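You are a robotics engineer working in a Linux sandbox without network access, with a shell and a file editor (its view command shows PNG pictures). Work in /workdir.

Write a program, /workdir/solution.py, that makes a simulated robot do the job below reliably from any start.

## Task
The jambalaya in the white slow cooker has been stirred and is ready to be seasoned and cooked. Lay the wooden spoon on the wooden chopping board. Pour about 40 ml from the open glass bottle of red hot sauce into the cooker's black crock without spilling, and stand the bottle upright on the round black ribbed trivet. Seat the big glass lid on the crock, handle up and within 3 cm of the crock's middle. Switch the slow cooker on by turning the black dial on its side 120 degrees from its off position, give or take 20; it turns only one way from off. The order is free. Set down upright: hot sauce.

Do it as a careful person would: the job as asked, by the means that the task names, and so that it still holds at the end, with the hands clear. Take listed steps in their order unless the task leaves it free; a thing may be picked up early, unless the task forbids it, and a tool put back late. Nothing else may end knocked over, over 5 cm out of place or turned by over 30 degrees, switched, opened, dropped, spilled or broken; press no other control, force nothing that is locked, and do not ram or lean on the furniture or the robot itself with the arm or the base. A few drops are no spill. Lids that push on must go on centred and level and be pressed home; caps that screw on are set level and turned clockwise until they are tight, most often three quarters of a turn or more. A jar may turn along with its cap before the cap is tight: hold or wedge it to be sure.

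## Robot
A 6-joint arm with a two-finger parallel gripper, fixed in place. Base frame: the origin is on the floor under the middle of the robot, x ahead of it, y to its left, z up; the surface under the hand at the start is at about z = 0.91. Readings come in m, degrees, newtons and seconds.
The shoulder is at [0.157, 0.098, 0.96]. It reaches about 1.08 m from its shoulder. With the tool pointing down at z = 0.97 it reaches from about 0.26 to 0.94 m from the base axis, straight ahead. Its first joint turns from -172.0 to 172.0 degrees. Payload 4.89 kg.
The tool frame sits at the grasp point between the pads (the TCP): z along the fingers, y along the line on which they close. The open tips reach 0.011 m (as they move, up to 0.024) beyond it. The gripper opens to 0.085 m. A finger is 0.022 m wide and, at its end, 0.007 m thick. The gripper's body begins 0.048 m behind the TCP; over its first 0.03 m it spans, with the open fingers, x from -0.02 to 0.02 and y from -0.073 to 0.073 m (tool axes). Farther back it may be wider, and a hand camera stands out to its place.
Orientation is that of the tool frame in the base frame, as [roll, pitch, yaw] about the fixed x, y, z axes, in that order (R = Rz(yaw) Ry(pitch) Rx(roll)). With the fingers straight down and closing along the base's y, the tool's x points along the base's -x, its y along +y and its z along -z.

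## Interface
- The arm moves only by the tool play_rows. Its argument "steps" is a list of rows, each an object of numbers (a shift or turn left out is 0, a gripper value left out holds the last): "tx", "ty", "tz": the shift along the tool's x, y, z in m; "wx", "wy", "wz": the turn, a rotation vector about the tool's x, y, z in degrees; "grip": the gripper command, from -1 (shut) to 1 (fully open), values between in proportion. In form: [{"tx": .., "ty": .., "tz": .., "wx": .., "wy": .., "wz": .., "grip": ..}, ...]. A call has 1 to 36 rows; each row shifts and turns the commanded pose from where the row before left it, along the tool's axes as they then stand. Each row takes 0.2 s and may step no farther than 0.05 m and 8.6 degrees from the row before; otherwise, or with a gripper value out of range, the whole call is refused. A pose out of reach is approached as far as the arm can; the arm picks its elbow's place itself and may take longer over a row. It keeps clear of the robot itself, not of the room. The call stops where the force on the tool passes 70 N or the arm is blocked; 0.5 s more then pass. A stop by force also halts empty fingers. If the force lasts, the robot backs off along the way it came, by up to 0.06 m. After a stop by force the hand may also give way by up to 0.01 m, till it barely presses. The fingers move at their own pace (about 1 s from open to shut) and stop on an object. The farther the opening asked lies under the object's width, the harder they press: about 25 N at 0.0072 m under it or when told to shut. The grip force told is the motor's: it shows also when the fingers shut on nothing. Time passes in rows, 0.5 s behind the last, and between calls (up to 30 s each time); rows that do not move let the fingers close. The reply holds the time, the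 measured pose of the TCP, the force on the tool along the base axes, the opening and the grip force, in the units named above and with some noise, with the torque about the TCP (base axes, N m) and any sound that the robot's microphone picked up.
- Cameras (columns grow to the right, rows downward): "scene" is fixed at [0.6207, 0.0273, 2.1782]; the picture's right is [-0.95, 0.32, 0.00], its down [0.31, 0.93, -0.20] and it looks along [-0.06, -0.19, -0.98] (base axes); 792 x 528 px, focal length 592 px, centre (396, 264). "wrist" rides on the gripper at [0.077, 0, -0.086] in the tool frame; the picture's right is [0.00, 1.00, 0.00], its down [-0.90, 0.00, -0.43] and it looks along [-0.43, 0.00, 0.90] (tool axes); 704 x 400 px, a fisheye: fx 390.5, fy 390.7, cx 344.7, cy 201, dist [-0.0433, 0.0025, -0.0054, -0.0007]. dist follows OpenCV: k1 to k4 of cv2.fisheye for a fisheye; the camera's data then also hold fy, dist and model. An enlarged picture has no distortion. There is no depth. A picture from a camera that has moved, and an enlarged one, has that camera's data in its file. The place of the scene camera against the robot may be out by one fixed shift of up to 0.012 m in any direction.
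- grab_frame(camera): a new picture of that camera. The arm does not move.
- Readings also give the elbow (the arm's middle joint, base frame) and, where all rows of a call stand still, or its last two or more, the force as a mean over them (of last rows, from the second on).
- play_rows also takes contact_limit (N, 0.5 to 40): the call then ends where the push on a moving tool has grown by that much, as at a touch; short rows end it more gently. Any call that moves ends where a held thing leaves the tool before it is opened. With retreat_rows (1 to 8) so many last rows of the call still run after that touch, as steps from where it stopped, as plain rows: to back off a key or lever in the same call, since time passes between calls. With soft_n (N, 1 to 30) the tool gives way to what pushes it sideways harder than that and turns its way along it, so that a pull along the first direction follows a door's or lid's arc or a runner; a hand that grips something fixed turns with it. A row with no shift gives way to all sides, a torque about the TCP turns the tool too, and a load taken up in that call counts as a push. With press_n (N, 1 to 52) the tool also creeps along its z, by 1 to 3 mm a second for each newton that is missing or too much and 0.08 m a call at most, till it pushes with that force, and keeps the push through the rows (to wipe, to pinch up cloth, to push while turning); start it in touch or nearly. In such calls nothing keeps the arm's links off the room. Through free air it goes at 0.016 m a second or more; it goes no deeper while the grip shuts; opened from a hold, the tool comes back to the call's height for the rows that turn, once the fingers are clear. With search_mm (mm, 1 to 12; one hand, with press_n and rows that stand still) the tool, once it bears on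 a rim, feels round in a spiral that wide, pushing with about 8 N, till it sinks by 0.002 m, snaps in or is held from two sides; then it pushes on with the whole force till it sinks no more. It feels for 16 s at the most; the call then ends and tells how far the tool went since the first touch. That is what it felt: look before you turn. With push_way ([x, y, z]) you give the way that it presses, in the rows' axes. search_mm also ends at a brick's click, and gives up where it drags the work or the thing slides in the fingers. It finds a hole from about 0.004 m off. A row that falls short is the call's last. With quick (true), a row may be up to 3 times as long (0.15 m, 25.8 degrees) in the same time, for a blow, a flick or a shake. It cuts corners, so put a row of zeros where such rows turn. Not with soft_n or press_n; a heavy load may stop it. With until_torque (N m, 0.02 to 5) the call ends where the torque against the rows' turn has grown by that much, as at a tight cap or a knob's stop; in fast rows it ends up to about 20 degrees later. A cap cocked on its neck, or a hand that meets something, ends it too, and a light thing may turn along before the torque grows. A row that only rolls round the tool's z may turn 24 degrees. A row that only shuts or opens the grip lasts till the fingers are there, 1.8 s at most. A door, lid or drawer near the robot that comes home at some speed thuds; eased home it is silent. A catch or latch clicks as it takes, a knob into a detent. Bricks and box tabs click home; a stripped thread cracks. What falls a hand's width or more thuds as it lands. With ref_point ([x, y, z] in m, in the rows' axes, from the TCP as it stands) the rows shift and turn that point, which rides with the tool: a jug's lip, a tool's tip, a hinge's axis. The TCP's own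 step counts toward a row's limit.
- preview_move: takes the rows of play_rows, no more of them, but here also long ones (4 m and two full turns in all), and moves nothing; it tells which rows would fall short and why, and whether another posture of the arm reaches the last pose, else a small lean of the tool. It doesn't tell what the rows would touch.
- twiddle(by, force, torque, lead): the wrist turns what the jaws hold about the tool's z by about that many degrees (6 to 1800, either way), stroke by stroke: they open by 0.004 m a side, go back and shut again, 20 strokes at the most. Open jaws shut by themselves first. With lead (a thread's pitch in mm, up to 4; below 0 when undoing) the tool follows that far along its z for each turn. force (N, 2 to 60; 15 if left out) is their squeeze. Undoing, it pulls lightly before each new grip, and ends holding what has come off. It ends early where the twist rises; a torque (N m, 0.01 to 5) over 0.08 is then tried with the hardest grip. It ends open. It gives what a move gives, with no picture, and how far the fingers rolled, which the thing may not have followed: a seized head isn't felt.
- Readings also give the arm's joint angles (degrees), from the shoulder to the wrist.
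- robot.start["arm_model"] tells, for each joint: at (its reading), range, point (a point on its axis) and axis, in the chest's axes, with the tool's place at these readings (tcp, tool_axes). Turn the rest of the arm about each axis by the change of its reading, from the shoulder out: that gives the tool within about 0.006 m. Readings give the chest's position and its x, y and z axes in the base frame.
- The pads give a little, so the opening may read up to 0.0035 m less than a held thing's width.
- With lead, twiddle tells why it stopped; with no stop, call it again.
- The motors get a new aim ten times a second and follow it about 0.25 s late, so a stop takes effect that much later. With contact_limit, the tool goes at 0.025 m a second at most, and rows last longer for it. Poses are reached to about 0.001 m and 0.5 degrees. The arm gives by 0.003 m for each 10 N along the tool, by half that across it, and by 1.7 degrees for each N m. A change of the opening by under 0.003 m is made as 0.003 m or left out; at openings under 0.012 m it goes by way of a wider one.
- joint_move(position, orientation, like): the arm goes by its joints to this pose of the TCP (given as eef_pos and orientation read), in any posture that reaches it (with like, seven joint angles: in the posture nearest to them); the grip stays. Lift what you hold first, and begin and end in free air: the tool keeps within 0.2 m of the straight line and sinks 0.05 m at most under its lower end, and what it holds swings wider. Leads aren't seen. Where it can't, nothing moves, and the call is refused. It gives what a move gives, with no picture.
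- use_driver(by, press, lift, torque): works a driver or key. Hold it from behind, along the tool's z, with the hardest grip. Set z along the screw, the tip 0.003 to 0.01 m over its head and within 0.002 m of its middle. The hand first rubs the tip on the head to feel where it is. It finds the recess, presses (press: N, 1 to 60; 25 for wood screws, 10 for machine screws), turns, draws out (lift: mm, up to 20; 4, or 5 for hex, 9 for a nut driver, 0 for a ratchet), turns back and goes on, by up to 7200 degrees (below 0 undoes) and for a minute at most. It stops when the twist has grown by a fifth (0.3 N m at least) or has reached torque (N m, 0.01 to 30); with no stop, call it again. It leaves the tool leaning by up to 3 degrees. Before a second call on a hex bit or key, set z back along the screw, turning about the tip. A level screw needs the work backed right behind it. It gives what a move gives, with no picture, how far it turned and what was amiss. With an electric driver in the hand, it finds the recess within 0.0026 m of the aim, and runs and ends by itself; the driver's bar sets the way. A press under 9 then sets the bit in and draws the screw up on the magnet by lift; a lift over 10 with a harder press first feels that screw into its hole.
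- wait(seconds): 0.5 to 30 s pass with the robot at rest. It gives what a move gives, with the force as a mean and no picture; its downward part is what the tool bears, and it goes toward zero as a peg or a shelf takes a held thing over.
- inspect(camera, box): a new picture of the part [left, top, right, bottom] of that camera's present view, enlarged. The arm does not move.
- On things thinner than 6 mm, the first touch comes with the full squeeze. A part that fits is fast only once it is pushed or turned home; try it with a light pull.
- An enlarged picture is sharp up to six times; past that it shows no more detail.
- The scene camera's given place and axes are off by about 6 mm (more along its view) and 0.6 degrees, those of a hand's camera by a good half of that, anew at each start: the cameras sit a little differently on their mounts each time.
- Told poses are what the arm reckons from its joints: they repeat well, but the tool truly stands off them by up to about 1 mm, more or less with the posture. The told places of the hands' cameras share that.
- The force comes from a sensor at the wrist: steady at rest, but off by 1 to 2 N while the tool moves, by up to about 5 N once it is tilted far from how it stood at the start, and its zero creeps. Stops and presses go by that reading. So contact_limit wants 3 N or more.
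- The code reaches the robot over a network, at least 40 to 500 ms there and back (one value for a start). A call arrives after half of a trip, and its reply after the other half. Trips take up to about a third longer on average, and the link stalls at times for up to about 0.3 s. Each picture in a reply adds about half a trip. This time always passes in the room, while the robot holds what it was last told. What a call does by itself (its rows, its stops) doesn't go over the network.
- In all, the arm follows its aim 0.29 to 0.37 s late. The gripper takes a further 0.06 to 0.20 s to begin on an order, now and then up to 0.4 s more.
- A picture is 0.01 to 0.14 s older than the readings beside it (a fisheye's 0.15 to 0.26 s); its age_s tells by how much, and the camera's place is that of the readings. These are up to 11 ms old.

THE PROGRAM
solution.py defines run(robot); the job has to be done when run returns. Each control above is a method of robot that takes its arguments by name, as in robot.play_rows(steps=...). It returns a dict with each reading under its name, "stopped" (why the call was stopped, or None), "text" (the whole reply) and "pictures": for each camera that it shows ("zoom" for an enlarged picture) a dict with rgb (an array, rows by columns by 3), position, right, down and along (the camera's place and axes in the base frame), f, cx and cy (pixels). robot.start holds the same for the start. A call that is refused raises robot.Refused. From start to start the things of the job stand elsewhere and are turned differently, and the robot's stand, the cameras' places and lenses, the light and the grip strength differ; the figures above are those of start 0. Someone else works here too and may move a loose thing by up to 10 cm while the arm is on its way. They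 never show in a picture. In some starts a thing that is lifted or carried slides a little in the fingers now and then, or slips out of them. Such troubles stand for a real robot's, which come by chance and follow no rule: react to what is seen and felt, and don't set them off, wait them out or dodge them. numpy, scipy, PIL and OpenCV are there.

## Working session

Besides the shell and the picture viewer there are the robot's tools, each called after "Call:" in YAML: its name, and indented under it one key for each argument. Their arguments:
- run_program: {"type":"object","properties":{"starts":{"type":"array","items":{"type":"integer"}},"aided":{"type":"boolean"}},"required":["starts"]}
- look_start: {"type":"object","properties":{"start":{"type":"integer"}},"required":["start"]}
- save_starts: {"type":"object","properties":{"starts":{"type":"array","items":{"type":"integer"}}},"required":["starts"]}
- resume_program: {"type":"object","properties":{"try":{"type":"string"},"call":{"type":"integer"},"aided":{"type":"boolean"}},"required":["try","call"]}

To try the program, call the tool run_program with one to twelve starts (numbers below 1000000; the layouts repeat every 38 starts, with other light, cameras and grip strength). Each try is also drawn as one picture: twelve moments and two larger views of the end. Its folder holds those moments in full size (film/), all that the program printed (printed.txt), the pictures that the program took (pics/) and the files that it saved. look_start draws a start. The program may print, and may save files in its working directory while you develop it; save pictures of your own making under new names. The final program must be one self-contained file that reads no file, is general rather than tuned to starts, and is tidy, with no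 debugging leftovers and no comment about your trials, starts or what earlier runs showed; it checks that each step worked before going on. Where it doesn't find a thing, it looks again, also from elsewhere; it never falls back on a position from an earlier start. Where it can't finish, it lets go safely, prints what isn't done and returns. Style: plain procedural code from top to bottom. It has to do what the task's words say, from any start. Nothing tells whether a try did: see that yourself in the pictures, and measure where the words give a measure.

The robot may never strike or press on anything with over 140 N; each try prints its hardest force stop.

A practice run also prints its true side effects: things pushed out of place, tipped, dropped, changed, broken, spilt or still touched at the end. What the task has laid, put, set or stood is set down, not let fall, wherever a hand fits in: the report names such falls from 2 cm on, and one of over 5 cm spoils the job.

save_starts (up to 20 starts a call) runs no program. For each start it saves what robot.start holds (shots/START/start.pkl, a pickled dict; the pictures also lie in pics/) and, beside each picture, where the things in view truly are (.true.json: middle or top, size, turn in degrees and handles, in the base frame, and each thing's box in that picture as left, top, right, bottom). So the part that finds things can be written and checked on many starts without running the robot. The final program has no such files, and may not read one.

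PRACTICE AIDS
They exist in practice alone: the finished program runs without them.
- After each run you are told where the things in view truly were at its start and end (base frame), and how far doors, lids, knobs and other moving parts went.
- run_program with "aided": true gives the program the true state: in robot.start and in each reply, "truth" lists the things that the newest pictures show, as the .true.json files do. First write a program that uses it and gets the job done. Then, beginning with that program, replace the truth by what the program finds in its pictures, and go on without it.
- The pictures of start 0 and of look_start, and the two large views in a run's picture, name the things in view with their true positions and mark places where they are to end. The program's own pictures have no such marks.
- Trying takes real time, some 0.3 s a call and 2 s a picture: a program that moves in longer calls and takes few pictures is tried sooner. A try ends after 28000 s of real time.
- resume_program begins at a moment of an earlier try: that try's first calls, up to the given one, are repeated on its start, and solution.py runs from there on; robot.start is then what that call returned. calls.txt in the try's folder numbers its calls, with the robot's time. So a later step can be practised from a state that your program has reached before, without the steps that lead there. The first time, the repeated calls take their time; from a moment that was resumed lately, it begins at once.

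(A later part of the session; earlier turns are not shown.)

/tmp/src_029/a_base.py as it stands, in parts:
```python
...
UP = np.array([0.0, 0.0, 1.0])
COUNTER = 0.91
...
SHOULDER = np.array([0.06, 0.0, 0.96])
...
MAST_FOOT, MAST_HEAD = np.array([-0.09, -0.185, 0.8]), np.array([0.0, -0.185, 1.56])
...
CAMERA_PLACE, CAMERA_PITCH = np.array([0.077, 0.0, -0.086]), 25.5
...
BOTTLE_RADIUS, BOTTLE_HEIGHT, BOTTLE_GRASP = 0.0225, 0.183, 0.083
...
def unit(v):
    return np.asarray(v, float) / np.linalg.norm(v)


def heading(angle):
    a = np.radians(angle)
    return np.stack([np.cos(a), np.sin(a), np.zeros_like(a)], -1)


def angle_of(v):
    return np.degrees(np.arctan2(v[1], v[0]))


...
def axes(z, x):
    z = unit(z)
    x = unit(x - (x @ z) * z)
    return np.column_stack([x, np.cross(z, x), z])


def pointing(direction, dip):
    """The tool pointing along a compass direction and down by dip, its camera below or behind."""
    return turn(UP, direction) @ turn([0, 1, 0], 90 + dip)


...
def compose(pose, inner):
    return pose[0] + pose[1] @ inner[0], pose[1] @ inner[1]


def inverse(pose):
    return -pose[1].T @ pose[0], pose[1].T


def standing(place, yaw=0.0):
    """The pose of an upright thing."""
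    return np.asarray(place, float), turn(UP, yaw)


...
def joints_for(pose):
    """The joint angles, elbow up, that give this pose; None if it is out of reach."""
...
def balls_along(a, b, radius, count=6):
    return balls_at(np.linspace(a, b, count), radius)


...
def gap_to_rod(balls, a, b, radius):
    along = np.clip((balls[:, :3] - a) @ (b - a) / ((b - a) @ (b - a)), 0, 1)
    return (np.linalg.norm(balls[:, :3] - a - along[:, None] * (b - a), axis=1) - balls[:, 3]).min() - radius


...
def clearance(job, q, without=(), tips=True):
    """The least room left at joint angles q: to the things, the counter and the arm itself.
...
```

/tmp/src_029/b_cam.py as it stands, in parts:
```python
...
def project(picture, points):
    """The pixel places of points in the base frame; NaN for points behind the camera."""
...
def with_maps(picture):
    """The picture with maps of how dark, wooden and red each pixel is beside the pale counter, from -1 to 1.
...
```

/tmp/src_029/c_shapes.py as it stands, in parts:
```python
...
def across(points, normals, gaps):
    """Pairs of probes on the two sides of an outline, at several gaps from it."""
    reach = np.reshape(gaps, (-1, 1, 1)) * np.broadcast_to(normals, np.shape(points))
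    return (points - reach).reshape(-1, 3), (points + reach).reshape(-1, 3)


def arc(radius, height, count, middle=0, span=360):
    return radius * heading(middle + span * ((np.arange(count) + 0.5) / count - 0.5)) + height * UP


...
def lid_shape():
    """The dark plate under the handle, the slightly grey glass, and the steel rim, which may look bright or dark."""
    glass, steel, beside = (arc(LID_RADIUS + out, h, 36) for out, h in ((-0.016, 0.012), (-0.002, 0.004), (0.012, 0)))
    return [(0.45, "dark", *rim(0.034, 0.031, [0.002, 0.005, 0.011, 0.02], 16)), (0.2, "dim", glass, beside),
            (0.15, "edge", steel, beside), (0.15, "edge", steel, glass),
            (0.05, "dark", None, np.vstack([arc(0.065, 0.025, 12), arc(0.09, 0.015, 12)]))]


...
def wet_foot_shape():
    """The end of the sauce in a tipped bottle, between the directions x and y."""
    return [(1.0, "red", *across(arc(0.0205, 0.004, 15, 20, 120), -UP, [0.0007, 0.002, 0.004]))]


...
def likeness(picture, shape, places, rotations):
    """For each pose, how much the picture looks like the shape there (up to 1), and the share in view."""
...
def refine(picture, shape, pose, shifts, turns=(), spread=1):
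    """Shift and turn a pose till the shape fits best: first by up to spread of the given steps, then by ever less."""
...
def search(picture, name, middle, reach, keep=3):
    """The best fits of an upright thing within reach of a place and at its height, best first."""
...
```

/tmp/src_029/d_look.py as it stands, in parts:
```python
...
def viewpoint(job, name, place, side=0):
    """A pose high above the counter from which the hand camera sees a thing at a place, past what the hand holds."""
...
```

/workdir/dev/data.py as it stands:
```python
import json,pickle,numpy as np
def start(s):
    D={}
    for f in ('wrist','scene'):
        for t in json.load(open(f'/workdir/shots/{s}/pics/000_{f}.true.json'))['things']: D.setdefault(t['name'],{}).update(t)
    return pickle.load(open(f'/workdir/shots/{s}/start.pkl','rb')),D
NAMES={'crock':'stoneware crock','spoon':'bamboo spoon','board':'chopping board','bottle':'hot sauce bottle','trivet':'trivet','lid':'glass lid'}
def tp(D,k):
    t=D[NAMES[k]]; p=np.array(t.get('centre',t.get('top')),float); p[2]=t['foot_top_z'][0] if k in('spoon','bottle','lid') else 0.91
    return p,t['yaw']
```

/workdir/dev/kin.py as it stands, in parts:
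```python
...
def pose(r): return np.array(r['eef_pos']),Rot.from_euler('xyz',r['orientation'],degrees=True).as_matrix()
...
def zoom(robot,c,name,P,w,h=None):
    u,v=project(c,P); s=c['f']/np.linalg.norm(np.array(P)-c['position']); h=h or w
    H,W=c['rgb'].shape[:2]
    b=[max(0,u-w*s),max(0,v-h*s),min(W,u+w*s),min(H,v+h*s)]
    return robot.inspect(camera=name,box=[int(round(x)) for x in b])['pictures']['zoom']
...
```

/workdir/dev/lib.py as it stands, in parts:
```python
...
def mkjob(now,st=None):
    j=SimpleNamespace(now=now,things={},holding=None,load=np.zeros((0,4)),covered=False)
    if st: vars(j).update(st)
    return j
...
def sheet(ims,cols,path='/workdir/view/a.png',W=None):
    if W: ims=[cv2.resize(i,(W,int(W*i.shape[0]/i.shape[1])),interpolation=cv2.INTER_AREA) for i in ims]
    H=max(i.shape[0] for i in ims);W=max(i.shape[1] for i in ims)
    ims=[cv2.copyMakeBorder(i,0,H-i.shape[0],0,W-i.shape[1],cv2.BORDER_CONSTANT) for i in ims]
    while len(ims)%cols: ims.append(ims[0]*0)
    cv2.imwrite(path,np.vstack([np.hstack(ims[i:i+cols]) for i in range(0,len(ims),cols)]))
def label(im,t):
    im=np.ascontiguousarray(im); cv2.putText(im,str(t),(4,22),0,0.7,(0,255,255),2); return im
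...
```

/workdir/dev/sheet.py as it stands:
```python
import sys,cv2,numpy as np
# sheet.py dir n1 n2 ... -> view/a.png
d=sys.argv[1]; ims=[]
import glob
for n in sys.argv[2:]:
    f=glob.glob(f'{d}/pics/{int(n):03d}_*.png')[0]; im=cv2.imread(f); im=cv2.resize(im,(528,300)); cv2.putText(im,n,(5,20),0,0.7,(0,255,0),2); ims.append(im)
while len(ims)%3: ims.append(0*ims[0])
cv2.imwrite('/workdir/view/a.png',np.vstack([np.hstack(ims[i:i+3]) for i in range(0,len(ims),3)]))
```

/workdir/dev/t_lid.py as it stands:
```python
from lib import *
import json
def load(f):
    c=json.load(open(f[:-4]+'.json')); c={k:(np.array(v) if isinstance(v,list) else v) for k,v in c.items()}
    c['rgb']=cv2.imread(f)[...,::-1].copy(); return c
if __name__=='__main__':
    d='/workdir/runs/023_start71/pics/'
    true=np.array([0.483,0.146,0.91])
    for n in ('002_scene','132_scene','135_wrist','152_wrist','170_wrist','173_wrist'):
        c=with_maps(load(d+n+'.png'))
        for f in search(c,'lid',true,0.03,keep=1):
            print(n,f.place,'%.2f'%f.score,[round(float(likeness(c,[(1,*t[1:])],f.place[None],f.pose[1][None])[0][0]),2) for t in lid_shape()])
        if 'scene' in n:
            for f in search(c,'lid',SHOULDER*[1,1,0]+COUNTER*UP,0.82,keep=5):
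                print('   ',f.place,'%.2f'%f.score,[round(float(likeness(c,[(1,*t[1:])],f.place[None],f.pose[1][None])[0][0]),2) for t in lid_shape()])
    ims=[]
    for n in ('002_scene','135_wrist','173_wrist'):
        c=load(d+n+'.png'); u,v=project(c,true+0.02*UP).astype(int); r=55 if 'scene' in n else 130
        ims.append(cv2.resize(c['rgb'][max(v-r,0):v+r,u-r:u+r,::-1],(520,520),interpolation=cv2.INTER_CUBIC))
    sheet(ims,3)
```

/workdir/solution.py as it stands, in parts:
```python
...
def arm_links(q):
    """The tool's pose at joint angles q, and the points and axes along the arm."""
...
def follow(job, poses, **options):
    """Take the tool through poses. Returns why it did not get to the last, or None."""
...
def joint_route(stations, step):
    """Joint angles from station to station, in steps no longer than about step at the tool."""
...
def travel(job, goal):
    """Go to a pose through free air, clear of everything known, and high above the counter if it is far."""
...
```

View /workdir/view/a.png

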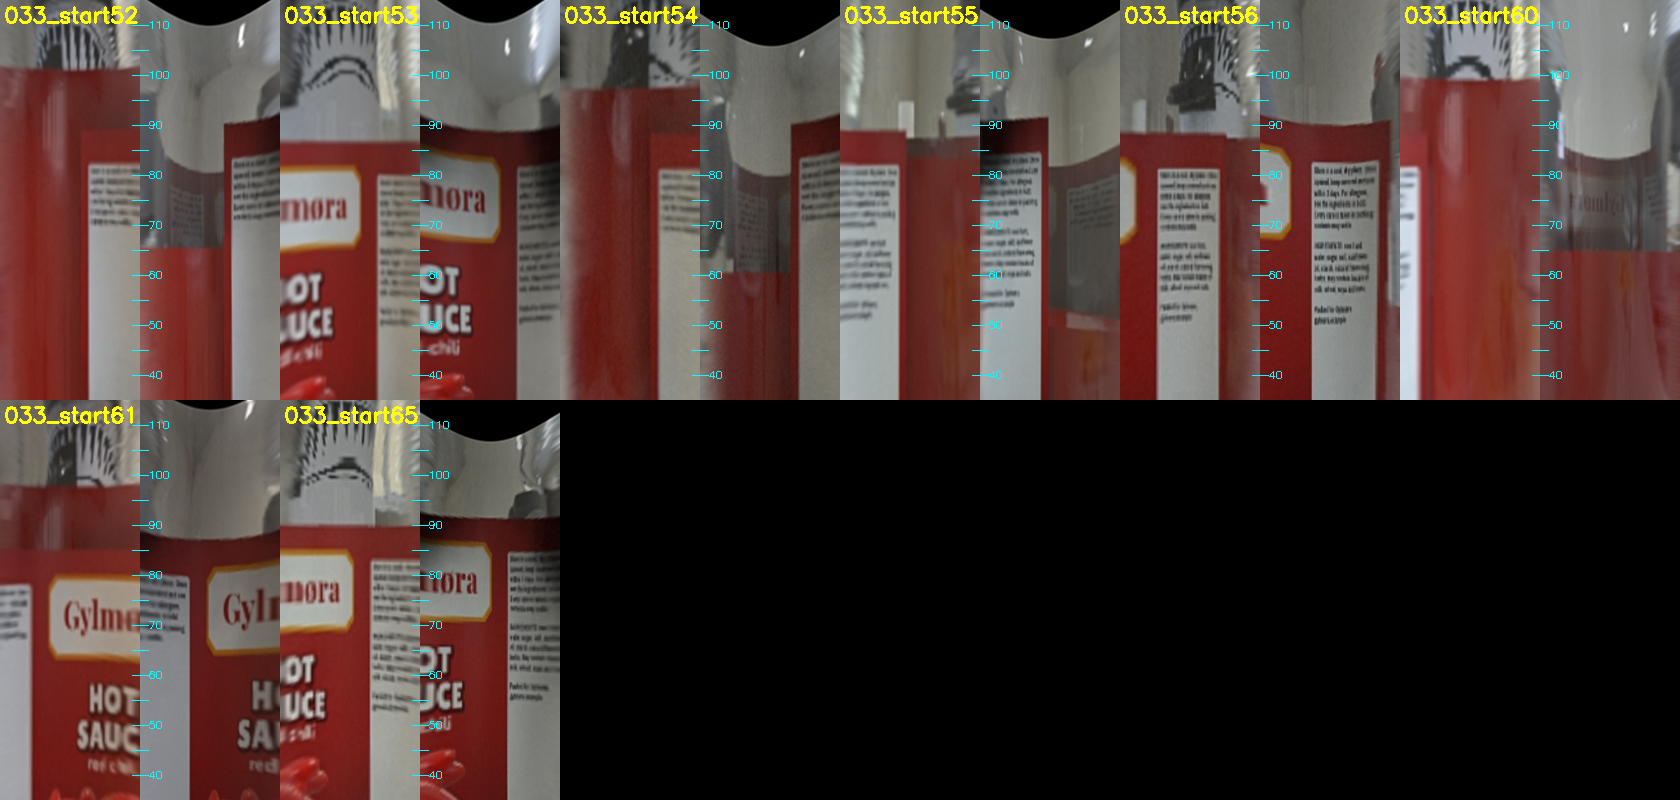

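```bash
cd /workdir/dev && cat > t_wet.py <<'E'
from lib import *
from t_lid import load
def held(c):
    # tool pose from the camera's data, nominal grip
    y=unit(c['right']); al=unit(c['along']); p=np.radians(CAMERA_PITCH)
    z=np.cos(p)*al-np.sin(p)*c['down']; x=np.cross(y,z); R=axes(z,x)
    tool=(c['position']-R@CAMERA_PLACE,R)
    t0=(BOTTLE_GRASP*UP-0.005*heading(0),pointing(0,30))
    return tool,compose(inverse(t0),standing(np.zeros(3)))
def wet(c,shape=None):
    tool,grip=held(c); place,rotation=compose(tool,grip)
    toward = rotation.T @ (c["position"] - place)
    x, y = rotation @ heading(angle_of(toward)), rotation @ heading(angle_of(toward) + 90)
    foot = np.column_stack([x, -np.sign(y[2]) * y, rotation[:, 2]])
    fit = refine(c, shape or wet_foot_shape(), (place, foot), [0.002 * rotation[:, 2]], spread=12)
    return fit,(fit.place-place)@rotation[:,2]
if __name__=='__main__':
    for d in sorted(glob.glob('/workdir/runs/029_*')+glob.glob('/workdir/runs/03[1-3]_*')):
        out=[]
        for f in sorted(glob.glob(d+'/pics/*zoom.png')):
            c=with_maps(load(f)); fit,s=wet(c); out.append('%s:%.2f/%+.0f'%(f[-12:-9],fit.score,s*1000))
        print(d[-7:],' '.join(o[4:] for o in out))
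E
python t_wet.py
```

```text
start50 0.81/-2 0.78/-2 0.73/-2 0.74/-2 0.73/-2
start51 0.63/-0 0.68/-0 0.68/-1 0.69/-0 0.69/-0 0.65/-0
start58 0.66/-6 0.68/-6 0.70/-6 0.66/-6 0.64/-6 0.57/-6
start63 0.69/-5 0.81/-5 0.80/-5 0.79/-5 0.80/-5
start64 0.38/+1 0.59/+1 0.61/+1 0.60/+1
start67 0.70/-10 0.74/-11 0.79/-11 0.82/-16
start40 0.82/-4 0.86/-4 0.81/-4 0.80/-4
start41 0.79/+2 0.76/+2 0.80/+2 0.81/+2
start42 0.73/+2 0.71/+2 0.67/+2
start43 0.45/+1 0.65/+1 0.66/+1 0.66/+1 0.66/+1
start44 0.80/+4 0.78/+4 0.75/+4 0.66/+4 0.58/+4
start45 0.50/+0 0.50/-4 0.55/-3 0.52/-3
start38 0.75/-11 0.76/-11 0.82/-11 0.80/-11
start39 0.58/+1 0.63/+1 0.72/+1 0.71/+1 0.71/+1
start46 0.72/+3 0.72/+3 0.73/+3 0.74/+3
start47 0.56/+6 0.54/+4 0.58/+5 0.59/+5 0.59/+4
start48 0.71/-17 0.76/-17 0.74/-17 0.72/-17
start49 0.67/-8 0.68/-8 0.68/-8 0.68/-8 0.68/-8 0.64/-8
start59 0.69/-1 0.75/-1 0.70/-1
start62 0.81/-4 0.86/-4 0.87/-4 0.80/-4
start52 0.56/+0 0.61/+0 0.62/+0 0.74/+0 0.72/+0 0.74/+0 0.56/-0 0.71/-0 0.71/-0 0.70/-0 0.68/-0
start53 0.66/-1 0.57/-3 0.65/-3 0.66/-3 0.65/-3 0.43/-2 0.67/-3 0.67/-3 0.63/-3 0.64/-3 0.65/-3 0.64/-3 0.64/-3 0.65/-3
start54 0.71/-3 0.73/-3 0.74/-3 0.73/-3 0.68/-2 0.69/-2 0.69/-2
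start55 0.68/-5 0.75/-5 0.74/-4
start56 0.52/-2 0.66/-3 0.62/-3 0.53/-14 0.63/-15 0.66/-15
start57 0.30/+25 0.28/-6 0.53/-6 0.60/-5 0.69/-6 0.67/-6 0.71/-6 0.24/+24 0.72/-5 0.73/-5 0.73/-5 0.73/-5 0.73/-5 0.73/-5 0.73/-5 0.73/-5
start60 0.26/-7 0.37/-6 0.31/-18 0.25/-18 0.46/-19 0.14/-18 0.41/-7 0.62/-8 0.63/-8 0.63/-8 0.62/-8 0.63/-8 0.62/-8 0.64/-8 0.63/-8
start61 0.79/-7 0.76/-7 0.75/-9 0.82/-9 0.82/-9 0.81/-9 0.77/-7 0.85/-7
start65 0.67/+1 0.80/+1 0.68/+0 0.81/+0 0.78/+0 0.80/-0 0.78/+0 0.68/+1 0.80/+1 0.81/+1 0.73/+1 0.71/+1 0.73/+1 0.73/+1 0.74/+1 0.69/+1
```

```bash
cd /workdir/dev && cat > t_wet2.py <<'E'
from t_wet import *
ims=[]
for d,k in (('033_start57',1),('033_start60',0),('033_start60',5),('029_start64',0)):
    f=sorted(glob.glob(f'/workdir/runs/{d}/pics/*zoom.png'))[k]; c=with_maps(load(f)); fit,s=wet(c)
    im=c['rgb'][...,::-1].copy(); red=cv2.cvtColor(((c['maps']['red']+1)*127).astype(np.uint8),cv2.COLOR_GRAY2BGR)
    tint=cv2.cvtColor((c['maps']['tint'].clip(0,1.5)*170).astype(np.uint8),cv2.COLOR_GRAY2BGR)
    _,_,a,b=wet_foot_shape()[0]
    for P,col in ((a,(0,255,0)),(b,(255,128,0))):
        for u,v in project(c,fit.place+P@fit.pose[1].T):
            for i in (im,red): cv2.circle(i,(int(u),int(v)),1,col,-1)
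    ims+=[label(i[:300,130:600],d+' %.2f'%fit.score) for i in (im,red,tint)]
sheet(ims,3)
E
python t_wet2.py
```

```text
(no output)
```

View /workdir/view/a.png

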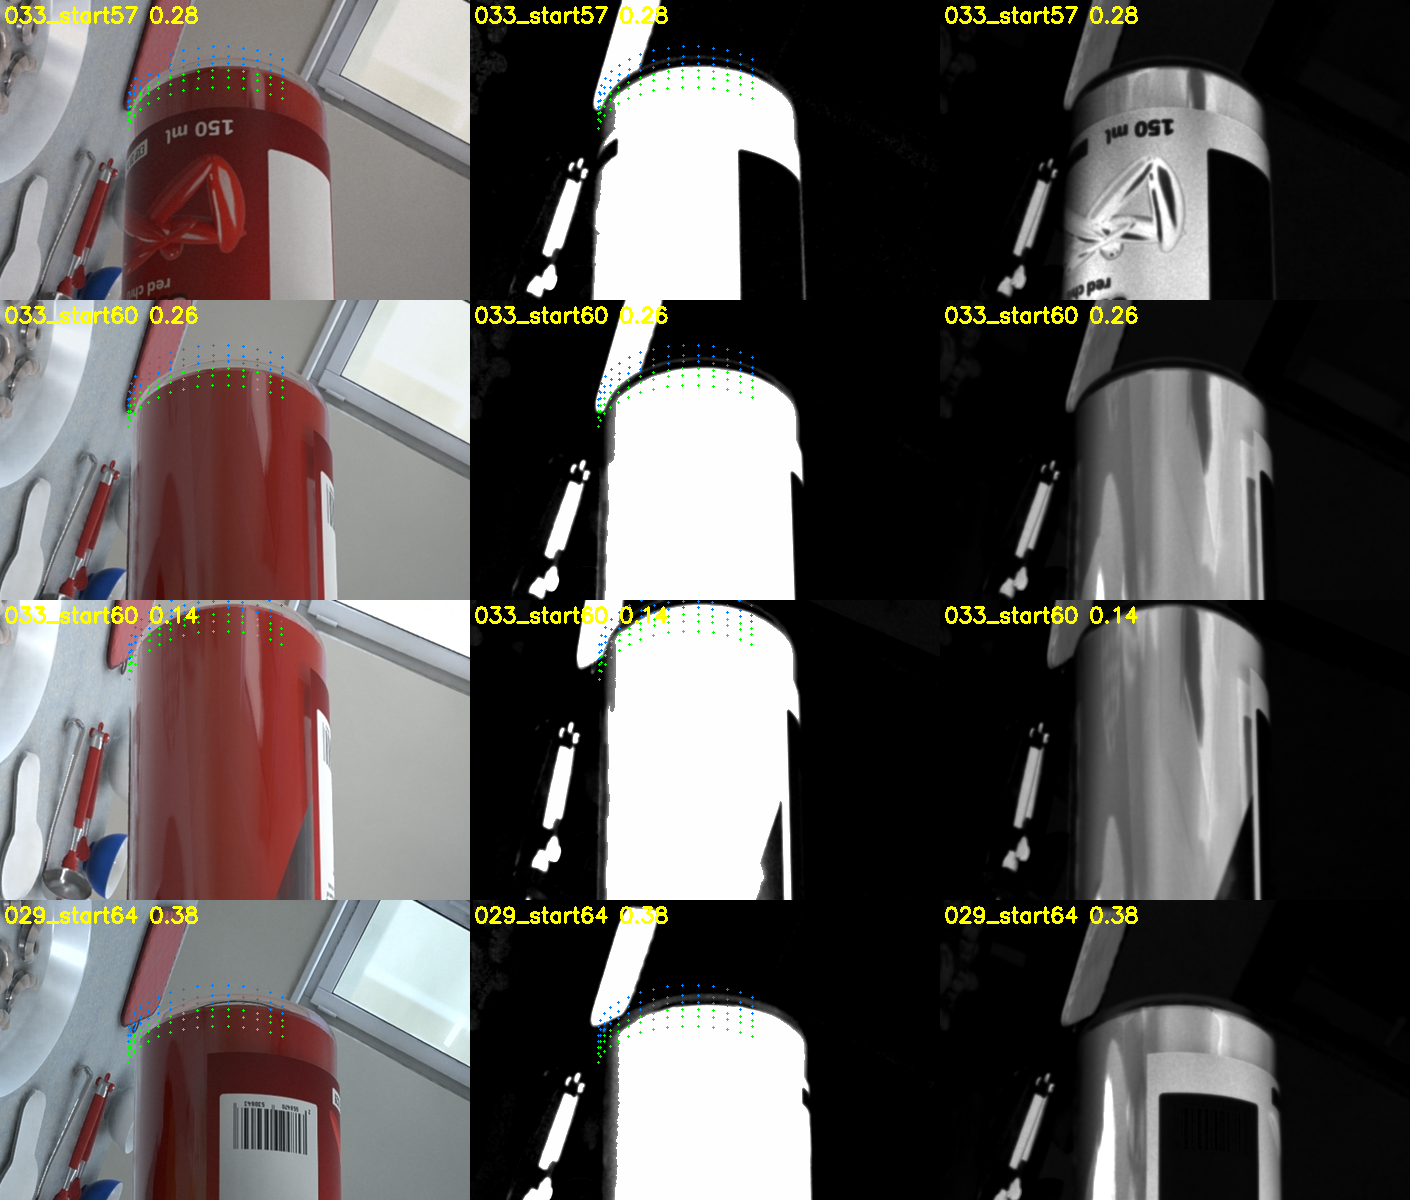

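```bash
cd /workdir/dev && cat > t_wet3.py <<'E'
from t_wet import *
V={'old':(20,120,[0.0007,0.002,0.004]),'a':(5,90,[0.0007,0.002,0.004]),'b':(0,80,[0.0007,0.002,0.004]),'c':(0,70,[0.0007,0.0015,0.003]),'d':(-5,70,[0.0007,0.002,0.004])}
R=[];N=[]
for d in sorted(glob.glob('/workdir/runs/029_*')+glob.glob('/workdir/runs/03[1-3]_*')):
    for f in sorted(glob.glob(d+'/pics/*zoom.png')):
        c=with_maps(load(f)); row=[]
        for k,(m,sp,g) in V.items():
            fit,s=wet(c,[(1.0,"red",*across(arc(0.0205,0.004,15,m,sp),-UP,g))]); row.append((fit.score,s*1000))
        R.append(row); N.append(d[-7:]+f[-13:-9])
R=np.array(R)
for j,k in enumerate(V):
    o=np.argsort(R[:,j,0]); ok=R[:,0,0]>0.5
    print(k,'shift vs old %.2f+-%.2f'%((R[ok,j,1]-R[ok,0,1]).mean(),(R[ok,j,1]-R[ok,0,1]).std()),'median %.2f'%np.median(R[:,j,0]),' '.join('%s:%.2f/%+.0f'%(N[i][5:],*R[i,j]) for i in o[:10]))
E
python t_wet3.py
```

```text
old shift vs old 0.00+-0.00 median 0.69 60/139:0.14/-18 57/248:0.24/+24 60/128:0.25/-18 60/075:0.26/-7 57/116:0.28/-6 57/075:0.30/+25 60/123:0.31/-18 60/080:0.37/-6 64/078:0.38/+1 60/180:0.41/-7
a shift vs old 0.06+-0.25 median 0.83 57/248:0.19/-22 57/075:0.27/-21 60/123:0.42/-18 60/139:0.48/-18 60/080:0.50/-6 60/075:0.56/-6 60/128:0.56/-18 60/135:0.56/-18 47/080:0.60/+6 64/078:0.63/+1
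b shift vs old 0.05+-0.30 median 0.86 57/248:0.09/-22 57/075:0.12/-21 60/123:0.42/-18 60/128:0.51/-18 60/139:0.51/-18 60/135:0.52/-18 60/080:0.62/-6 47/080:0.68/+6 60/075:0.69/-6 44/102:0.70/+4
c shift vs old 0.16+-0.28 median 0.85 57/248:0.00/+0 57/075:0.03/-19 60/123:0.53/-18 60/128:0.60/-18 60/139:0.60/-18 60/135:0.61/-18 47/080:0.67/+6 60/080:0.68/-6 44/102:0.70/+5 45/081:0.70/-3
d shift vs old 0.03+-0.30 median 0.88 57/248:0.01/-3 57/075:0.02/-1 60/123:0.46/-19 60/128:0.52/-19 60/135:0.53/-19 60/139:0.53/-19 44/102:0.69/+4 58/110:0.72/-6 60/080:0.73/-6 47/080:0.74/+6
```

```bash
cd /workdir && ls runs/033_start60/pics | grep png | tail -32 | tr '\n' ' '; cat > dev/t_60.py <<'E'
from t_lid import *
d='/workdir/runs/033_start60/pics/'
ims=[]
for f in sorted(glob.glob(d+'*scene.png'))[1:]:
    c=with_maps(load(f)); print(f[-14:])
    im=c['rgb'][...,::-1].copy()
    for fit in search(c,'lid',SHOULDER*[1,1,0]+COUNTER*UP,0.82,keep=5):
        print('   ',fit.place,'%.2f'%fit.score); cv2.circle(im,tuple(project(c,fit.place).astype(int)),12,(0,255,0),1)
    cv2.circle(im,tuple(project(c,np.array([0.112,0.474,0.93])).astype(int)),5,(0,0,255),1)
    ims.append(im)
sheet(ims,2)
E
cd dev; python t_60.py
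```

```text
224_zoom.png 228_wrist.png 231_wrist.png 235_wrist.png 242_wrist.png 245_wrist.png 249_wrist.png 251_scene.png 255_wrist.png 258_wrist.png 261_wrist.png 265_wrist.png 268_wrist.png 271_wrist.png 274_wrist.png 278_wrist.png 281_wrist.png 284_wrist.png 287_wrist.png 291_wrist.png 295_wrist.png 298_wrist.png 301_wrist.png 305_wrist.png 309_wrist.png 312_wrist.png 322_wrist.png 328_wrist.png 331_wrist.png 334_wrist.png 337_wrist.png 362_wrist.png /002_scene.png
    [0.107 0.469 0.91 ] 0.64
    [0.555 0.314 0.91 ] 0.32
    [0.773 0.321 0.91 ] 0.26
    [ 0.302 -0.02   0.91 ] 0.25
    [0.612 0.412 0.91 ] 0.25
/251_scene.png
    [0.107 0.469 0.91 ] 0.66
    [ 0.711 -0.483  0.91 ] 0.28
    [0.551 0.314 0.91 ] 0.27
    [0.717 0.032 0.91 ] 0.26
    [-0.102 -0.2    0.91 ] 0.24
```

View /workdir/view/a.png

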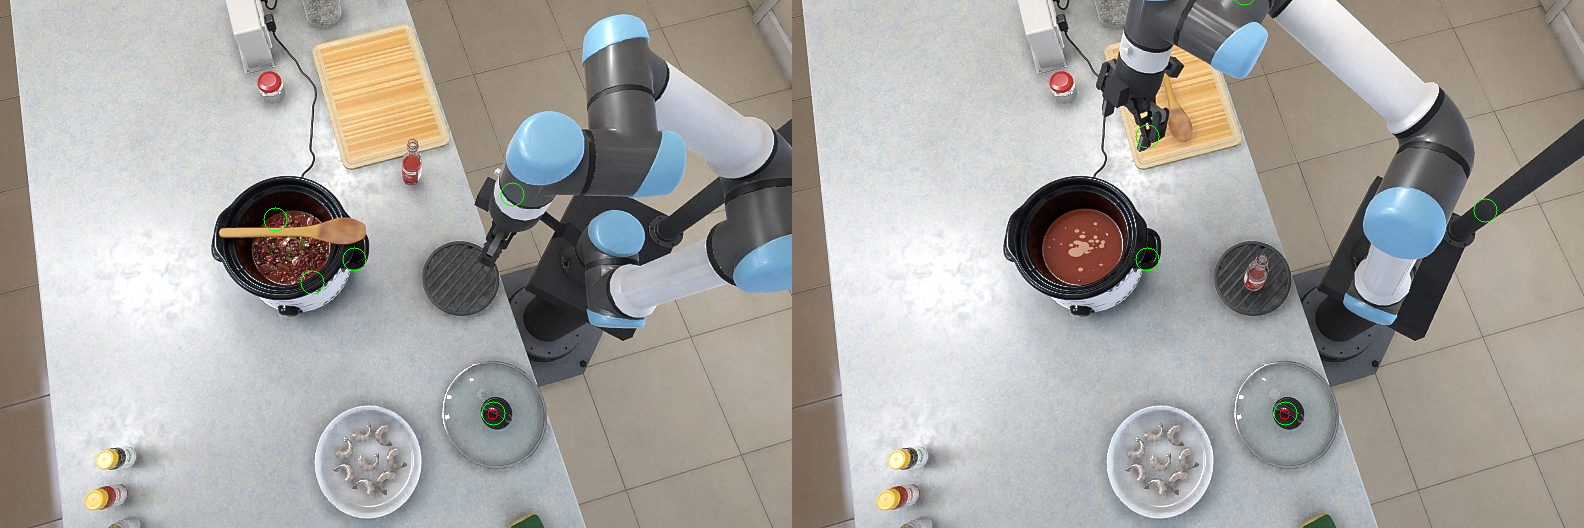

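```bash
cd /workdir && python dev/sheet.py runs/033_start60 245 249 255 258 261 291 295 298 301; cd dev; cat > t_60b.py <<'E'
from t_lid import *
d='/workdir/runs/033_start60/pics/'
true=np.array([0.112,0.474,0.91])
for n in (245,249,255,258,261,265,268,271,274,278,281,284,287,291,295,298,301):
    c=with_maps(load(d+'%03d_wrist.png'%n)); t=(0.95-c['position'][2])/c['along'][2]
    fs=search(c,'lid',true,0.05,keep=1)
    print(n,c['position'],'aim',c['position']+t*c['along'],[(f.place,round(f.score,2),[round(float(likeness(c,[(1,*t[1:])],f.place[None],f.pose[1][None])[0][0]),2) for t in lid_shape()]) for f in fs])
E
python t_60b.py
```

```text
245 [0.481 0.266 1.401] aim [0.777 0.455 0.95 ] []
249 [0.59  0.124 1.387] aim [0.737 0.583 0.95 ] [(array([0.117, 0.473, 0.91 ]), np.float64(0.52), [0.57, 0.78, 0.28, 0.26, 0.52])]
255 [0.402 0.201 1.196] aim [0.635 0.34  0.95 ] [(array([0.141, 0.523, 0.91 ]), np.float64(0.03), [0.0, 0.12, 0.0, -0.0, 0.0])]
258 [0.469 0.05  1.197] aim [0.551 0.311 0.95 ] [(array([0.116, 0.471, 0.91 ]), np.float64(0.36), [0.33, 0.51, 0.22, 0.3, 0.63])]
261 [ 0.512 -0.027  1.199] aim [0.359 0.201 0.95 ] [(array([0.12 , 0.467, 0.91 ]), np.float64(0.42), [0.48, 0.35, 0.29, 0.31, 0.85])]
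265 [0.388 0.236 1.198] aim [0.611 0.398 0.95 ] [(array([0.107, 0.535, 0.91 ]), np.float64(0.08), [0.0, 0.24, 0.05, 0.01, 0.12])]
268 [ 0.5   -0.178  1.197] aim [ 0.71  -0.001  0.95 ] [(array([0.111, 0.466, 0.91 ]), np.float64(0.0), [0.0, 0.0, 0.0, 0.0, 0.0])]
271 [ 0.522 -0.108  1.198] aim [ 0.595 -0.374  0.95 ] []
274 [ 0.188 -0.353  1.196] aim [ 0.284 -0.61   0.95 ] []
278 [0.523 0.106 1.197] aim [0.593 0.371 0.95 ] [(array([0.117, 0.475, 0.91 ]), np.float64(0.37), [0.39, 0.54, 0.23, 0.2, 0.45])]
281 [0.044 0.473 1.198] aim [0.283 0.611 0.95 ] [(array([0.11 , 0.476, 0.91 ]), np.float64(0.43), [0.16, 0.63, 0.52, 0.48, 0.65])]
284 [ 0.393 -0.271  1.195] aim [ 0.44  -0.002  0.95 ] [(array([0.099, 0.511, 0.91 ]), np.float64(0.19), [0.16, 0.5, 0.07, 0.1, -0.24])]
287 [ 0.178 -0.414  1.198] aim [ 0.371 -0.218  0.95 ] [(array([0.112, 0.461, 0.91 ]), np.float64(0.34), [0.47, 0.15, 0.25, 0.13, 0.79])]
291 [ 0.367 -0.146  1.198] aim [ 0.19  -0.358  0.95 ] []
295 [ 0.488 -0.032  1.198] aim [0.371 0.218 0.95 ] [(array([0.12 , 0.467, 0.91 ]), np.float64(0.39), [0.6, 0.05, 0.25, 0.24, 0.66])]
298 [0.461 0.308 1.198] aim [0.188 0.356 0.95 ] [(array([0.119, 0.47 , 0.91 ]), np.float64(0.63), [0.74, 0.79, 0.34, 0.27, 0.88])]
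301 [0.337 0.308 1.198] aim [0.118 0.472 0.95 ] [(array([0.114, 0.472, 0.91 ]), np.float64(0.69), [0.78, 0.93, 0.46, 0.26, 0.88])]
```

View /workdir/view/a.png

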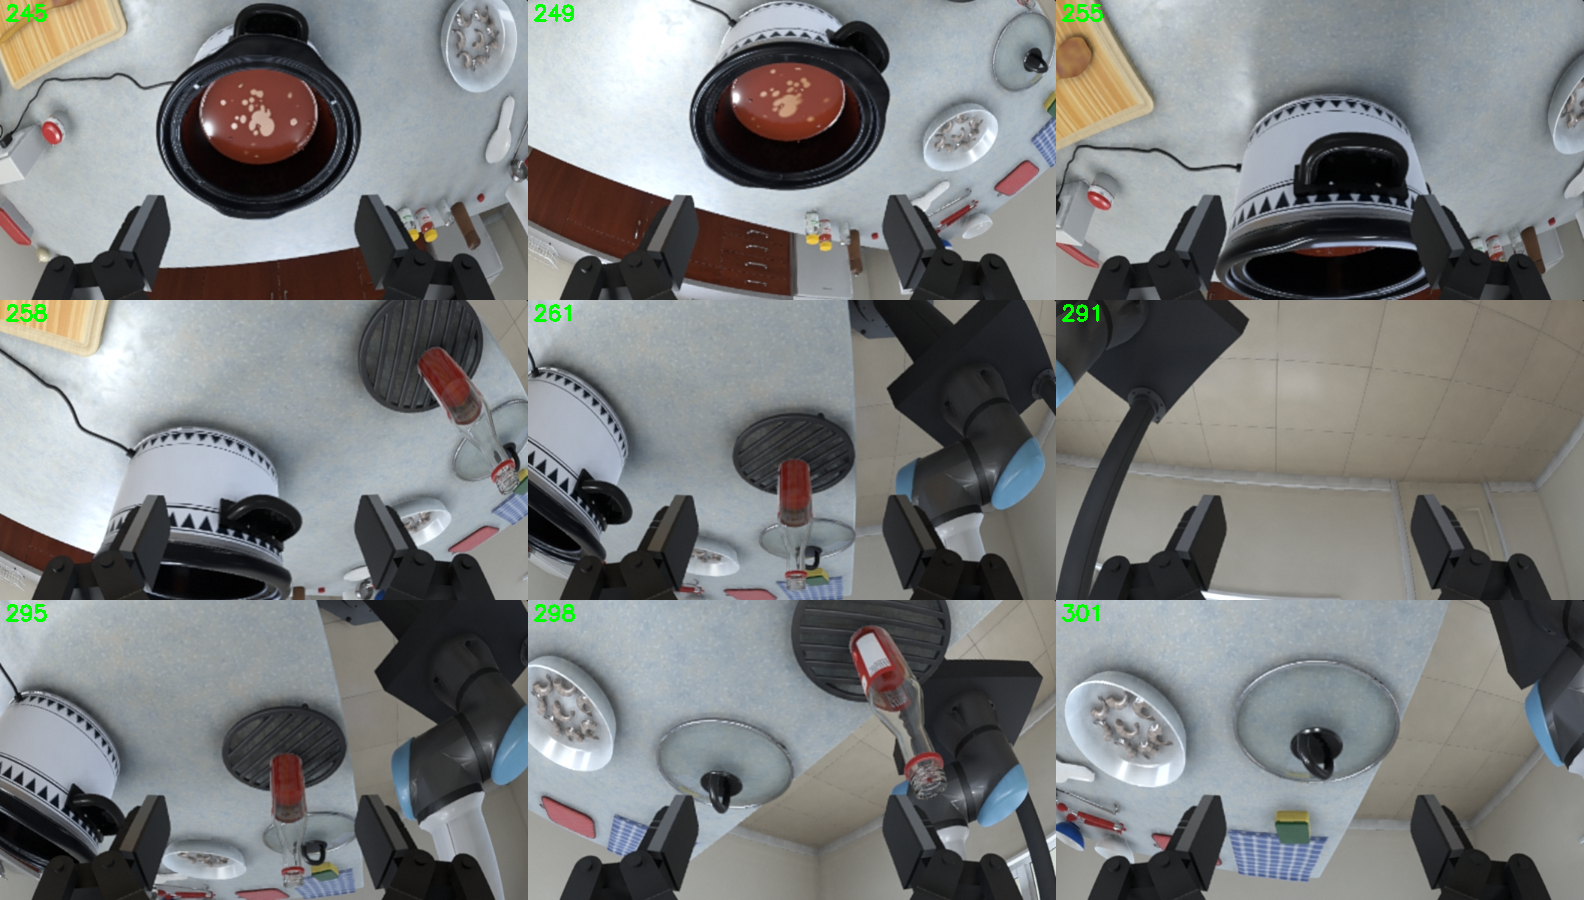

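```bash
cd /workdir/dev && cat mk.sh; sed -n 1,60p fake.py; cat > t_60c.py <<'E'
from t_lid import *
job=mkjob(None); job.side=0
job.things={'crock':standing([0.672,0.389,0.91],-154),'board':standing([0.735,-0.099,0.91],-48),'trivet':standing([0.32,0.239,0.91]),'bottle':standing([0.314,0.247,0.928]),'lid':standing([0.107,0.469,0.91])}
for name,side in (('crock',0),('lid',0),('lid',40),('lid',-40)):
    p=viewpoint(job,name,job.things[name][0],side); q=joints_for(p); print(name,side,p[0],p[1][:,2],q,'%.3f'%clearance(job,q))
E
python t_60c.py
```

```text
#!/bin/sh
# mk.sh [dev]
cd /workdir; cat src/[a-y]_*.py > solution.py
[ "$1" = dev ] && cat dev/spy.py >> solution.py
python -c "import ast;ast.parse(open('solution.py').read())"; wc solution.py
"""Kinematic dry run of the whole program over all layouts, with perception replaced by the truth."""
from lib import *
import lib,traceback
class Fake:
    class Refused(Exception): pass
    def __init__(s,r,T):
        s.start=r; s.pose=tool_pose(SimpleNamespace(now=r)); s.open=0.085; s.T=T; s.rows=0; s.calls=0; s.minroom=(9,''); s.job=None; s.q=joints_for(s.pose); s.log=[]
    def reply(s,stop=None):
        return {'eef_pos':list(s.pose[0]),'orientation':list(Rotation.from_matrix(s.pose[1]).as_euler('xyz',degrees=True)),'opening':s.open,'stopped':stop,'joint angles':np.insert(s.q,2,0)}
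    def wait(s,seconds): return s.reply()
    def play_rows(s,steps,contact_limit=None):
        s.calls+=1; f=sys._getframe(); names=[]
        while f: names.append(f.f_code.co_name); f=f.f_back
        for row in steps:
            s.rows+=1
            if 'grip' in row:
                s.open=(row['grip']+1)/2*0.085
                if row['grip']==-1: s.open={'lay_spoon':0.0256,'season':0.0445,'cover':0.0124,'switch_on':0.045}[[n for n in names if n in('lay_spoon','season','cover','switch_on')][0]]
            t=np.array([row.get(k,0) for k in('tx','ty','tz')]); w=np.array([row.get(k,0) for k in('wx','wy','wz')])
            assert np.linalg.norm(t)<=0.05 and np.linalg.norm(w)<=8.6
            s.pose=compose(s.pose,(t,Rotation.from_rotvec(w,degrees=True).as_matrix()))
            q=joints_for(s.pose)
            if q is None: print('    UNREACHABLE in',names[1:6]); return s.reply('unreachable')
            if abs(q-s.q).max()>30: print('    JUMP in',names[1:6],s.q,q)
            s.q=q
            if s.job:
                room=clearance(s.job,q,tips='travel' in names or 'tip' in names)
                if room<s.minroom[0]: s.minroom=(room,'<'.join(n for n in names[2:6]),q.round())
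            if 'lower' in names and s.pose[0][2]<sys._getframe(3).f_locals['goal'][0][2]+0.0001: return s.reply('touch')
        return s.reply()
def fspot(job,name,picture,guess=None,least=0):
    R=job.robot; R.job=job; p,y=R.T[name]; place=(guess or job.things[name])[0]
    if abs(place[2]-p[2])>0.005: return 0.001
    off=apart(p,place)
    if off>0.17: return None
    job.things[name]=standing(p,y); return off
V=[0]
def fsauce(job):
    return V[0]
def ftip(job,d,t):
    _tip(job,d,t); V[0]=min(V[0],volume(max(t,1),0.183*np.cos(np.radians(t))-0.008*np.sin(np.radians(t)))+18) if t>60 else V[0]
A=[0]
def fturn(job,dial,by): _turn(job,dial,by); A[0]+=by
_tip,_turn=lib.tip,lib.turn_dial
lib.check_lean=lambda job:None; lib.tip=ftip; lib.turn_dial=fturn; lib.sauce_left=fsauce; lib.spot=fspot
lib.look=lambda job,*a,**k:{}; lib.with_maps=lambda p:p; lib.masked=lambda p,b:p
lib.scene_guesses=lambda job,name,pic:[standing(*job.robot.T[name])]
lib.handle_direction=lambda pic,place:CUR['lid'][1]
def fdial(job,pic):
    d=dial_at(job,CUR['crock'][1]-90); eye=compose(tool_pose(job),(CAMERA_PLACE,np.eye(3)))[0]
    a=wrap(angle_of(eye-job.things['crock'][0])-angle_of(d[1][:,2]))
    if abs(a)>50: print('    dial seen at',a)
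    return d if abs(a)<60 else None
lib.spot_dial=fdial; lib.pointer_angle=lambda p,d:A[0]-90
if __name__=='__main__':
    shift=float(sys.argv[1]); rng=np.random.default_rng(int(sys.argv[2]))
    for s,r,T in starts([int(x) for x in sys.argv[3:]] or range(38)):
        if 'board' not in T: T['board']=(T['crock'][0]+[-0.3,-0.39,0],-93)
        note=''
        if shift:
crock 0 [0.559 0.317 1.334] [ 0.183  0.116 -0.976] [ 18.04    9.633  54.58   76.332  86.914 -14.074] 0.122
lid 0 [-0.049  0.399  1.148] [ 0.349  0.157 -0.924] [ 99.063 -14.256 105.944  97.892 111.671  73.597] 0.070
lid 40 [0.246 0.369 1.148] [-0.311  0.223 -0.924] [  31.257  -14.142  101.943   78.6     69.378 -114.698] 0.064
lid -40 [-0.049  0.399  1.148] [ 0.349  0.157 -0.924] [ 99.063 -14.256 105.944  97.892 111.671  73.597] 0.070
```

```bash
cd /workdir && dev/mk.sh && cat >> solution.py <<'E'


def run(robot):
    job = SimpleNamespace(robot=robot, now=robot.start, things={}, side=0, mount=np.zeros(3), mount_score=0.5,
                          holding=None, grip=None, load=np.zeros((0, 4)), sauce=None, poured=0.0, dial_off=None)
    job.things={'crock':standing([0.672,0.389,0.91],-154),'board':standing([0.735,-0.099,0.91],-48),'trivet':standing([0.32,0.239,0.91]),'bottle':standing([0.547,0.067,0.91]),'lid':standing([0.107,0.469,0.91])}
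    np.set_printoptions(precision=3,suppress=True)
    for name,side in (('crock',0),('lid',0)):
        goal=viewpoint(job,name,job.things[name][0],side)
        try: travel(job,goal)
        except Failed as t: print(t); print(job.now['text'])
        print(joints_for(goal), job.now['joint angles'])
    robot.grab_frame(camera='scene')
    # how far back may the upper arm lean, for each turn of the first joint
    for q1 in (60,70,80,90,100,110,120):
        for q2 in (10,-45):
            q=np.array([q1,q2,80,80+q2,90,0.])
            poses=[arm_links(x)[0] for x in joint_route([np.delete(job.now['joint angles'],2),q],0.02)]
            stop=follow(job,poses); print(q,stop,job.now['joint angles'], job.now['text'][:200].split('time_s')[0] if stop else '')
        q=np.delete(job.now['joint angles'],2); q2=q.copy(); q2[1]=10; q2[2]=80; q2[3]=90
        follow(job,[arm_links(x)[0] for x in joint_route([q,q2],0.02)])
E
```

```text
 1175  7261 55491 solution.py
```

Call:
run_program:
  starts: [60]
  aided: true

```text
start 60: the program ran to its end; ended at 68 s after 24 calls; force stops 0; side effects: none; picture: runs/034_start60/film.png
truly, at the start (base frame, m): bamboo spoon middle [0.658, 0.375, 1.113], turned -150.0 degrees; chopping board top [0.735, -0.099, 0.92], turned -48.0 degrees; hot sauce bottle middle [0.547, 0.067, 1.001], turned -175.0 degrees; stoneware crock middle [0.672, 0.389, 1.043], turned -154.0 degrees; trivet top [0.32, 0.239, 0.928], turned 78.0 degrees; glass lid middle [0.112, 0.474, 0.949], turned -179.0 degrees; crock rim top [0.672, 0.389, 1.097], turned -45.0 degrees; heat dial middle [0.613, 0.509, 0.978], turned to 0.0 degrees (shut 0.0, open 180.0); trivet middle [0.32, 0.239, 0.919], turned 78.0 degrees
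truly, at the end (base frame, m): bamboo spoon middle [0.658, 0.375, 1.113], turned -150.0 degrees; chopping board top [0.735, -0.099, 0.92], turned -48.0 degrees; hot sauce bottle middle [0.547, 0.067, 1.001], turned -175.0 degrees; stoneware crock middle [0.672, 0.389, 1.043], turned -154.0 degrees; trivet top [0.32, 0.239, 0.928], turned 78.0 degrees; glass lid middle [0.112, 0.474, 0.949], turned -179.0 degrees; crock rim top [0.672, 0.389, 1.097], turned -45.0 degrees; heat dial middle [0.613, 0.509, 0.978], turned to 0.0 degrees (shut 0.0, open 180.0); sponge middle [-0.071, 0.665, 0.926]
truly, parts that move: heat dial turns from 0 (shut) to 180 (open) degrees: 0 at the start, 0 to 0 on the way, 0 at the end
[ 18.04    9.633  54.58   76.332  86.914 -14.074] [18.1, 9.6, 0.0, 54.6, 76.2, 87.1, -14.0]
the arm did not get through (out of reach)
time_s: 8.0
eef_pos: [0.0194, 0.4389, 1.204]
orientation: [-177.3, 19.3, -154.1]
ft_force: [0.2, -1.4, -0.3]
moment: [0.21, 0.06, 0.05]
opening: 0.0852
gripper_force: 0.0
joint angles: [87.7, -10.9, 0.0, 94.6, 90.7, 108.2, 61.1]
elbow: [0.0501, -0.0801, 1.3771]
out of reach, approached as far as the arm can: row 21 (row 21: the arm would meet the robot's body; short by 0.006 m and 0.0 degrees)
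joints allow a turn about the tool's z of: [110.0, -230.0]
chest position: [0.0, -0.0, 0.96]
chest axes: [[1.0, 0.0001, 0.0], [-0.0001, 1.0, 0.0], [0.0, 0.0, 1.0]]
[ 99.063 -14.256 105.944  97.892 111.671  73.597] [87.7, -10.9, 0.0, 94.6, 90.7, 108.2, 61.1]
[60. 10. 80. 90. 90.  0.] None [59.9, 9.8, 0.0, 80.2, 90.3, 89.8, 0.0] 
[ 60. -45.  80.  35.  90.   0.] out of reach [59.8, -16.0, 0.0, 80.2, 64.6, 89.8, -0.1] 
[70. 10. 80. 90. 90.  0.] None [70.1, 10.1, 0.0, 79.9, 89.9, 90.3, 0.1] 
[ 70. -45.  80.  35.  90.   0.] out of reach [70.0, -16.8, 0.0, 79.9, 63.0, 90.2, 0.0] 
[80. 10. 80. 90. 90.  0.] None [79.9, 9.7, 0.0, 80.5, 90.8, 89.9, 0.0] 
[ 80. -45.  80.  35.  90.   0.] out of reach [79.6, -13.5, 0.0, 80.0, 66.6, 89.7, -0.2] 
[90. 10. 80. 90. 90.  0.] None [90.2, 10.1, 0.0, 79.9, 89.8, 90.4, 0.2] 
[ 90. -45.  80.  35.  90.   0.] out of reach [90.0, -10.2, 0.0, 79.9, 69.6, 90.3, 0.1] 
[100.  10.  80.  90.  90.   0.] None [99.9, 10.0, 0.0, 80.0, 90.0, 90.0, -0.2] 
[100. -45.  80.  35.  90.   0.] out of reach [99.9, -7.1, 0.0, 80.0, 72.9, 89.9, -0.3] 
[110.  10.  80.  90.  90.   0.] None [110.1, 10.1, 0.0, 79.8, 89.9, 90.3, 0.5] 
[110. -45.  80.  35.  90.   0.] out of reach [109.9, -3.2, 0.0, 80.0, 76.8, 90.2, -0.1] 
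[120.  10.  80.  90.  90.   0.] None [120.0, 9.8, 0.0, 80.2, 90.3, 89.9, 0.1] 
[120. -45.  80.  35.  90.   0.] out of reach [120.0, 0.9, 0.0, 80.2, 81.5, 89.9, 0.1]
```

```bash
cd /workdir/dev && cat > t_mast.py <<'E'
from lib import *
def g(q1,q2):
    (tcp, rotation), (elbow, wrist1, wrist2, wrist3, side, link) = arm_links(np.array([q1,q2,80,80+q2,90,0.]))
    up=balls_along(SHOULDER + 0.138 * side, elbow + 0.138 * side, 0.06,12)
    el=balls_along(elbow + 0.138 * side, elbow, 0.06,6)
    fo=balls_along(elbow,wrist1,0.043,12)
    return ['%.3f'%gap_to_rod(b, MAST_FOOT, MAST_FOOT + 0.8 * UP, 0.035) for b in (up,el,fo)],['%.3f'%gap_to_rod(b, MAST_HEAD - 0.08 * heading(90), MAST_HEAD + 0.08 * heading(90), 0.09) for b in (up,el,fo)]
for q in ((60,-16),(70,-16.8),(80,-13.5),(90,-10.2),(87.7,-10.9),(100,-7.1),(110,-3.2),(120,0.9),(-44.5,-19.5)): print(q,*g(*q))
# least gaps among the states that were really reached
L=[]
for d in sorted(glob.glob('/workdir/runs/*/log.pkl')):
    try: log=pickle.load(open(d,'rb'))
    except Exception: continue
    for e in log:
        now=e[3]
        if 'joint angles' in now:
            q=now['joint angles']; a,b=g(q[0],q[1]); L.append((float(a[0]),float(a[1]),float(b[0]),float(b[1]),q[0],q[1]))
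L=np.array(L); print(len(L))
for k in range(4): print(k,L[np.argsort(L[:,k])[:3]])
E
timeout 500 python t_mast.py
```

```text
(60, -16) ['0.060', '0.023', '0.046'] ['0.086', '0.042', '0.041']
(70, -16.8) ['0.024', '0.007', '0.050'] ['0.076', '0.043', '0.040']
(80, -13.5) ['0.016', '0.014', '0.081'] ['0.061', '0.038', '0.049']
(90, -10.2) ['0.015', '0.015', '0.108'] ['0.050', '0.034', '0.058']
(87.7, -10.9) ['0.016', '0.016', '0.102'] ['0.052', '0.035', '0.056']
(100, -7.1) ['0.017', '0.017', '0.130'] ['0.043', '0.033', '0.065']
(110, -3.2) ['0.024', '0.024', '0.149'] ['0.039', '0.034', '0.073']
(120, 0.9) ['0.025', '0.030', '0.163'] ['0.041', '0.038', '0.082']
(-44.5, -19.5) ['0.281', '0.194', '0.159'] ['0.217', '0.139', '0.014']Traceback (most recent call last):
  File "/workdir/dev/t_mast.py", line 15, in <module>
    now=e[3]
        ~^^^
IndexError: tuple index out of range
```

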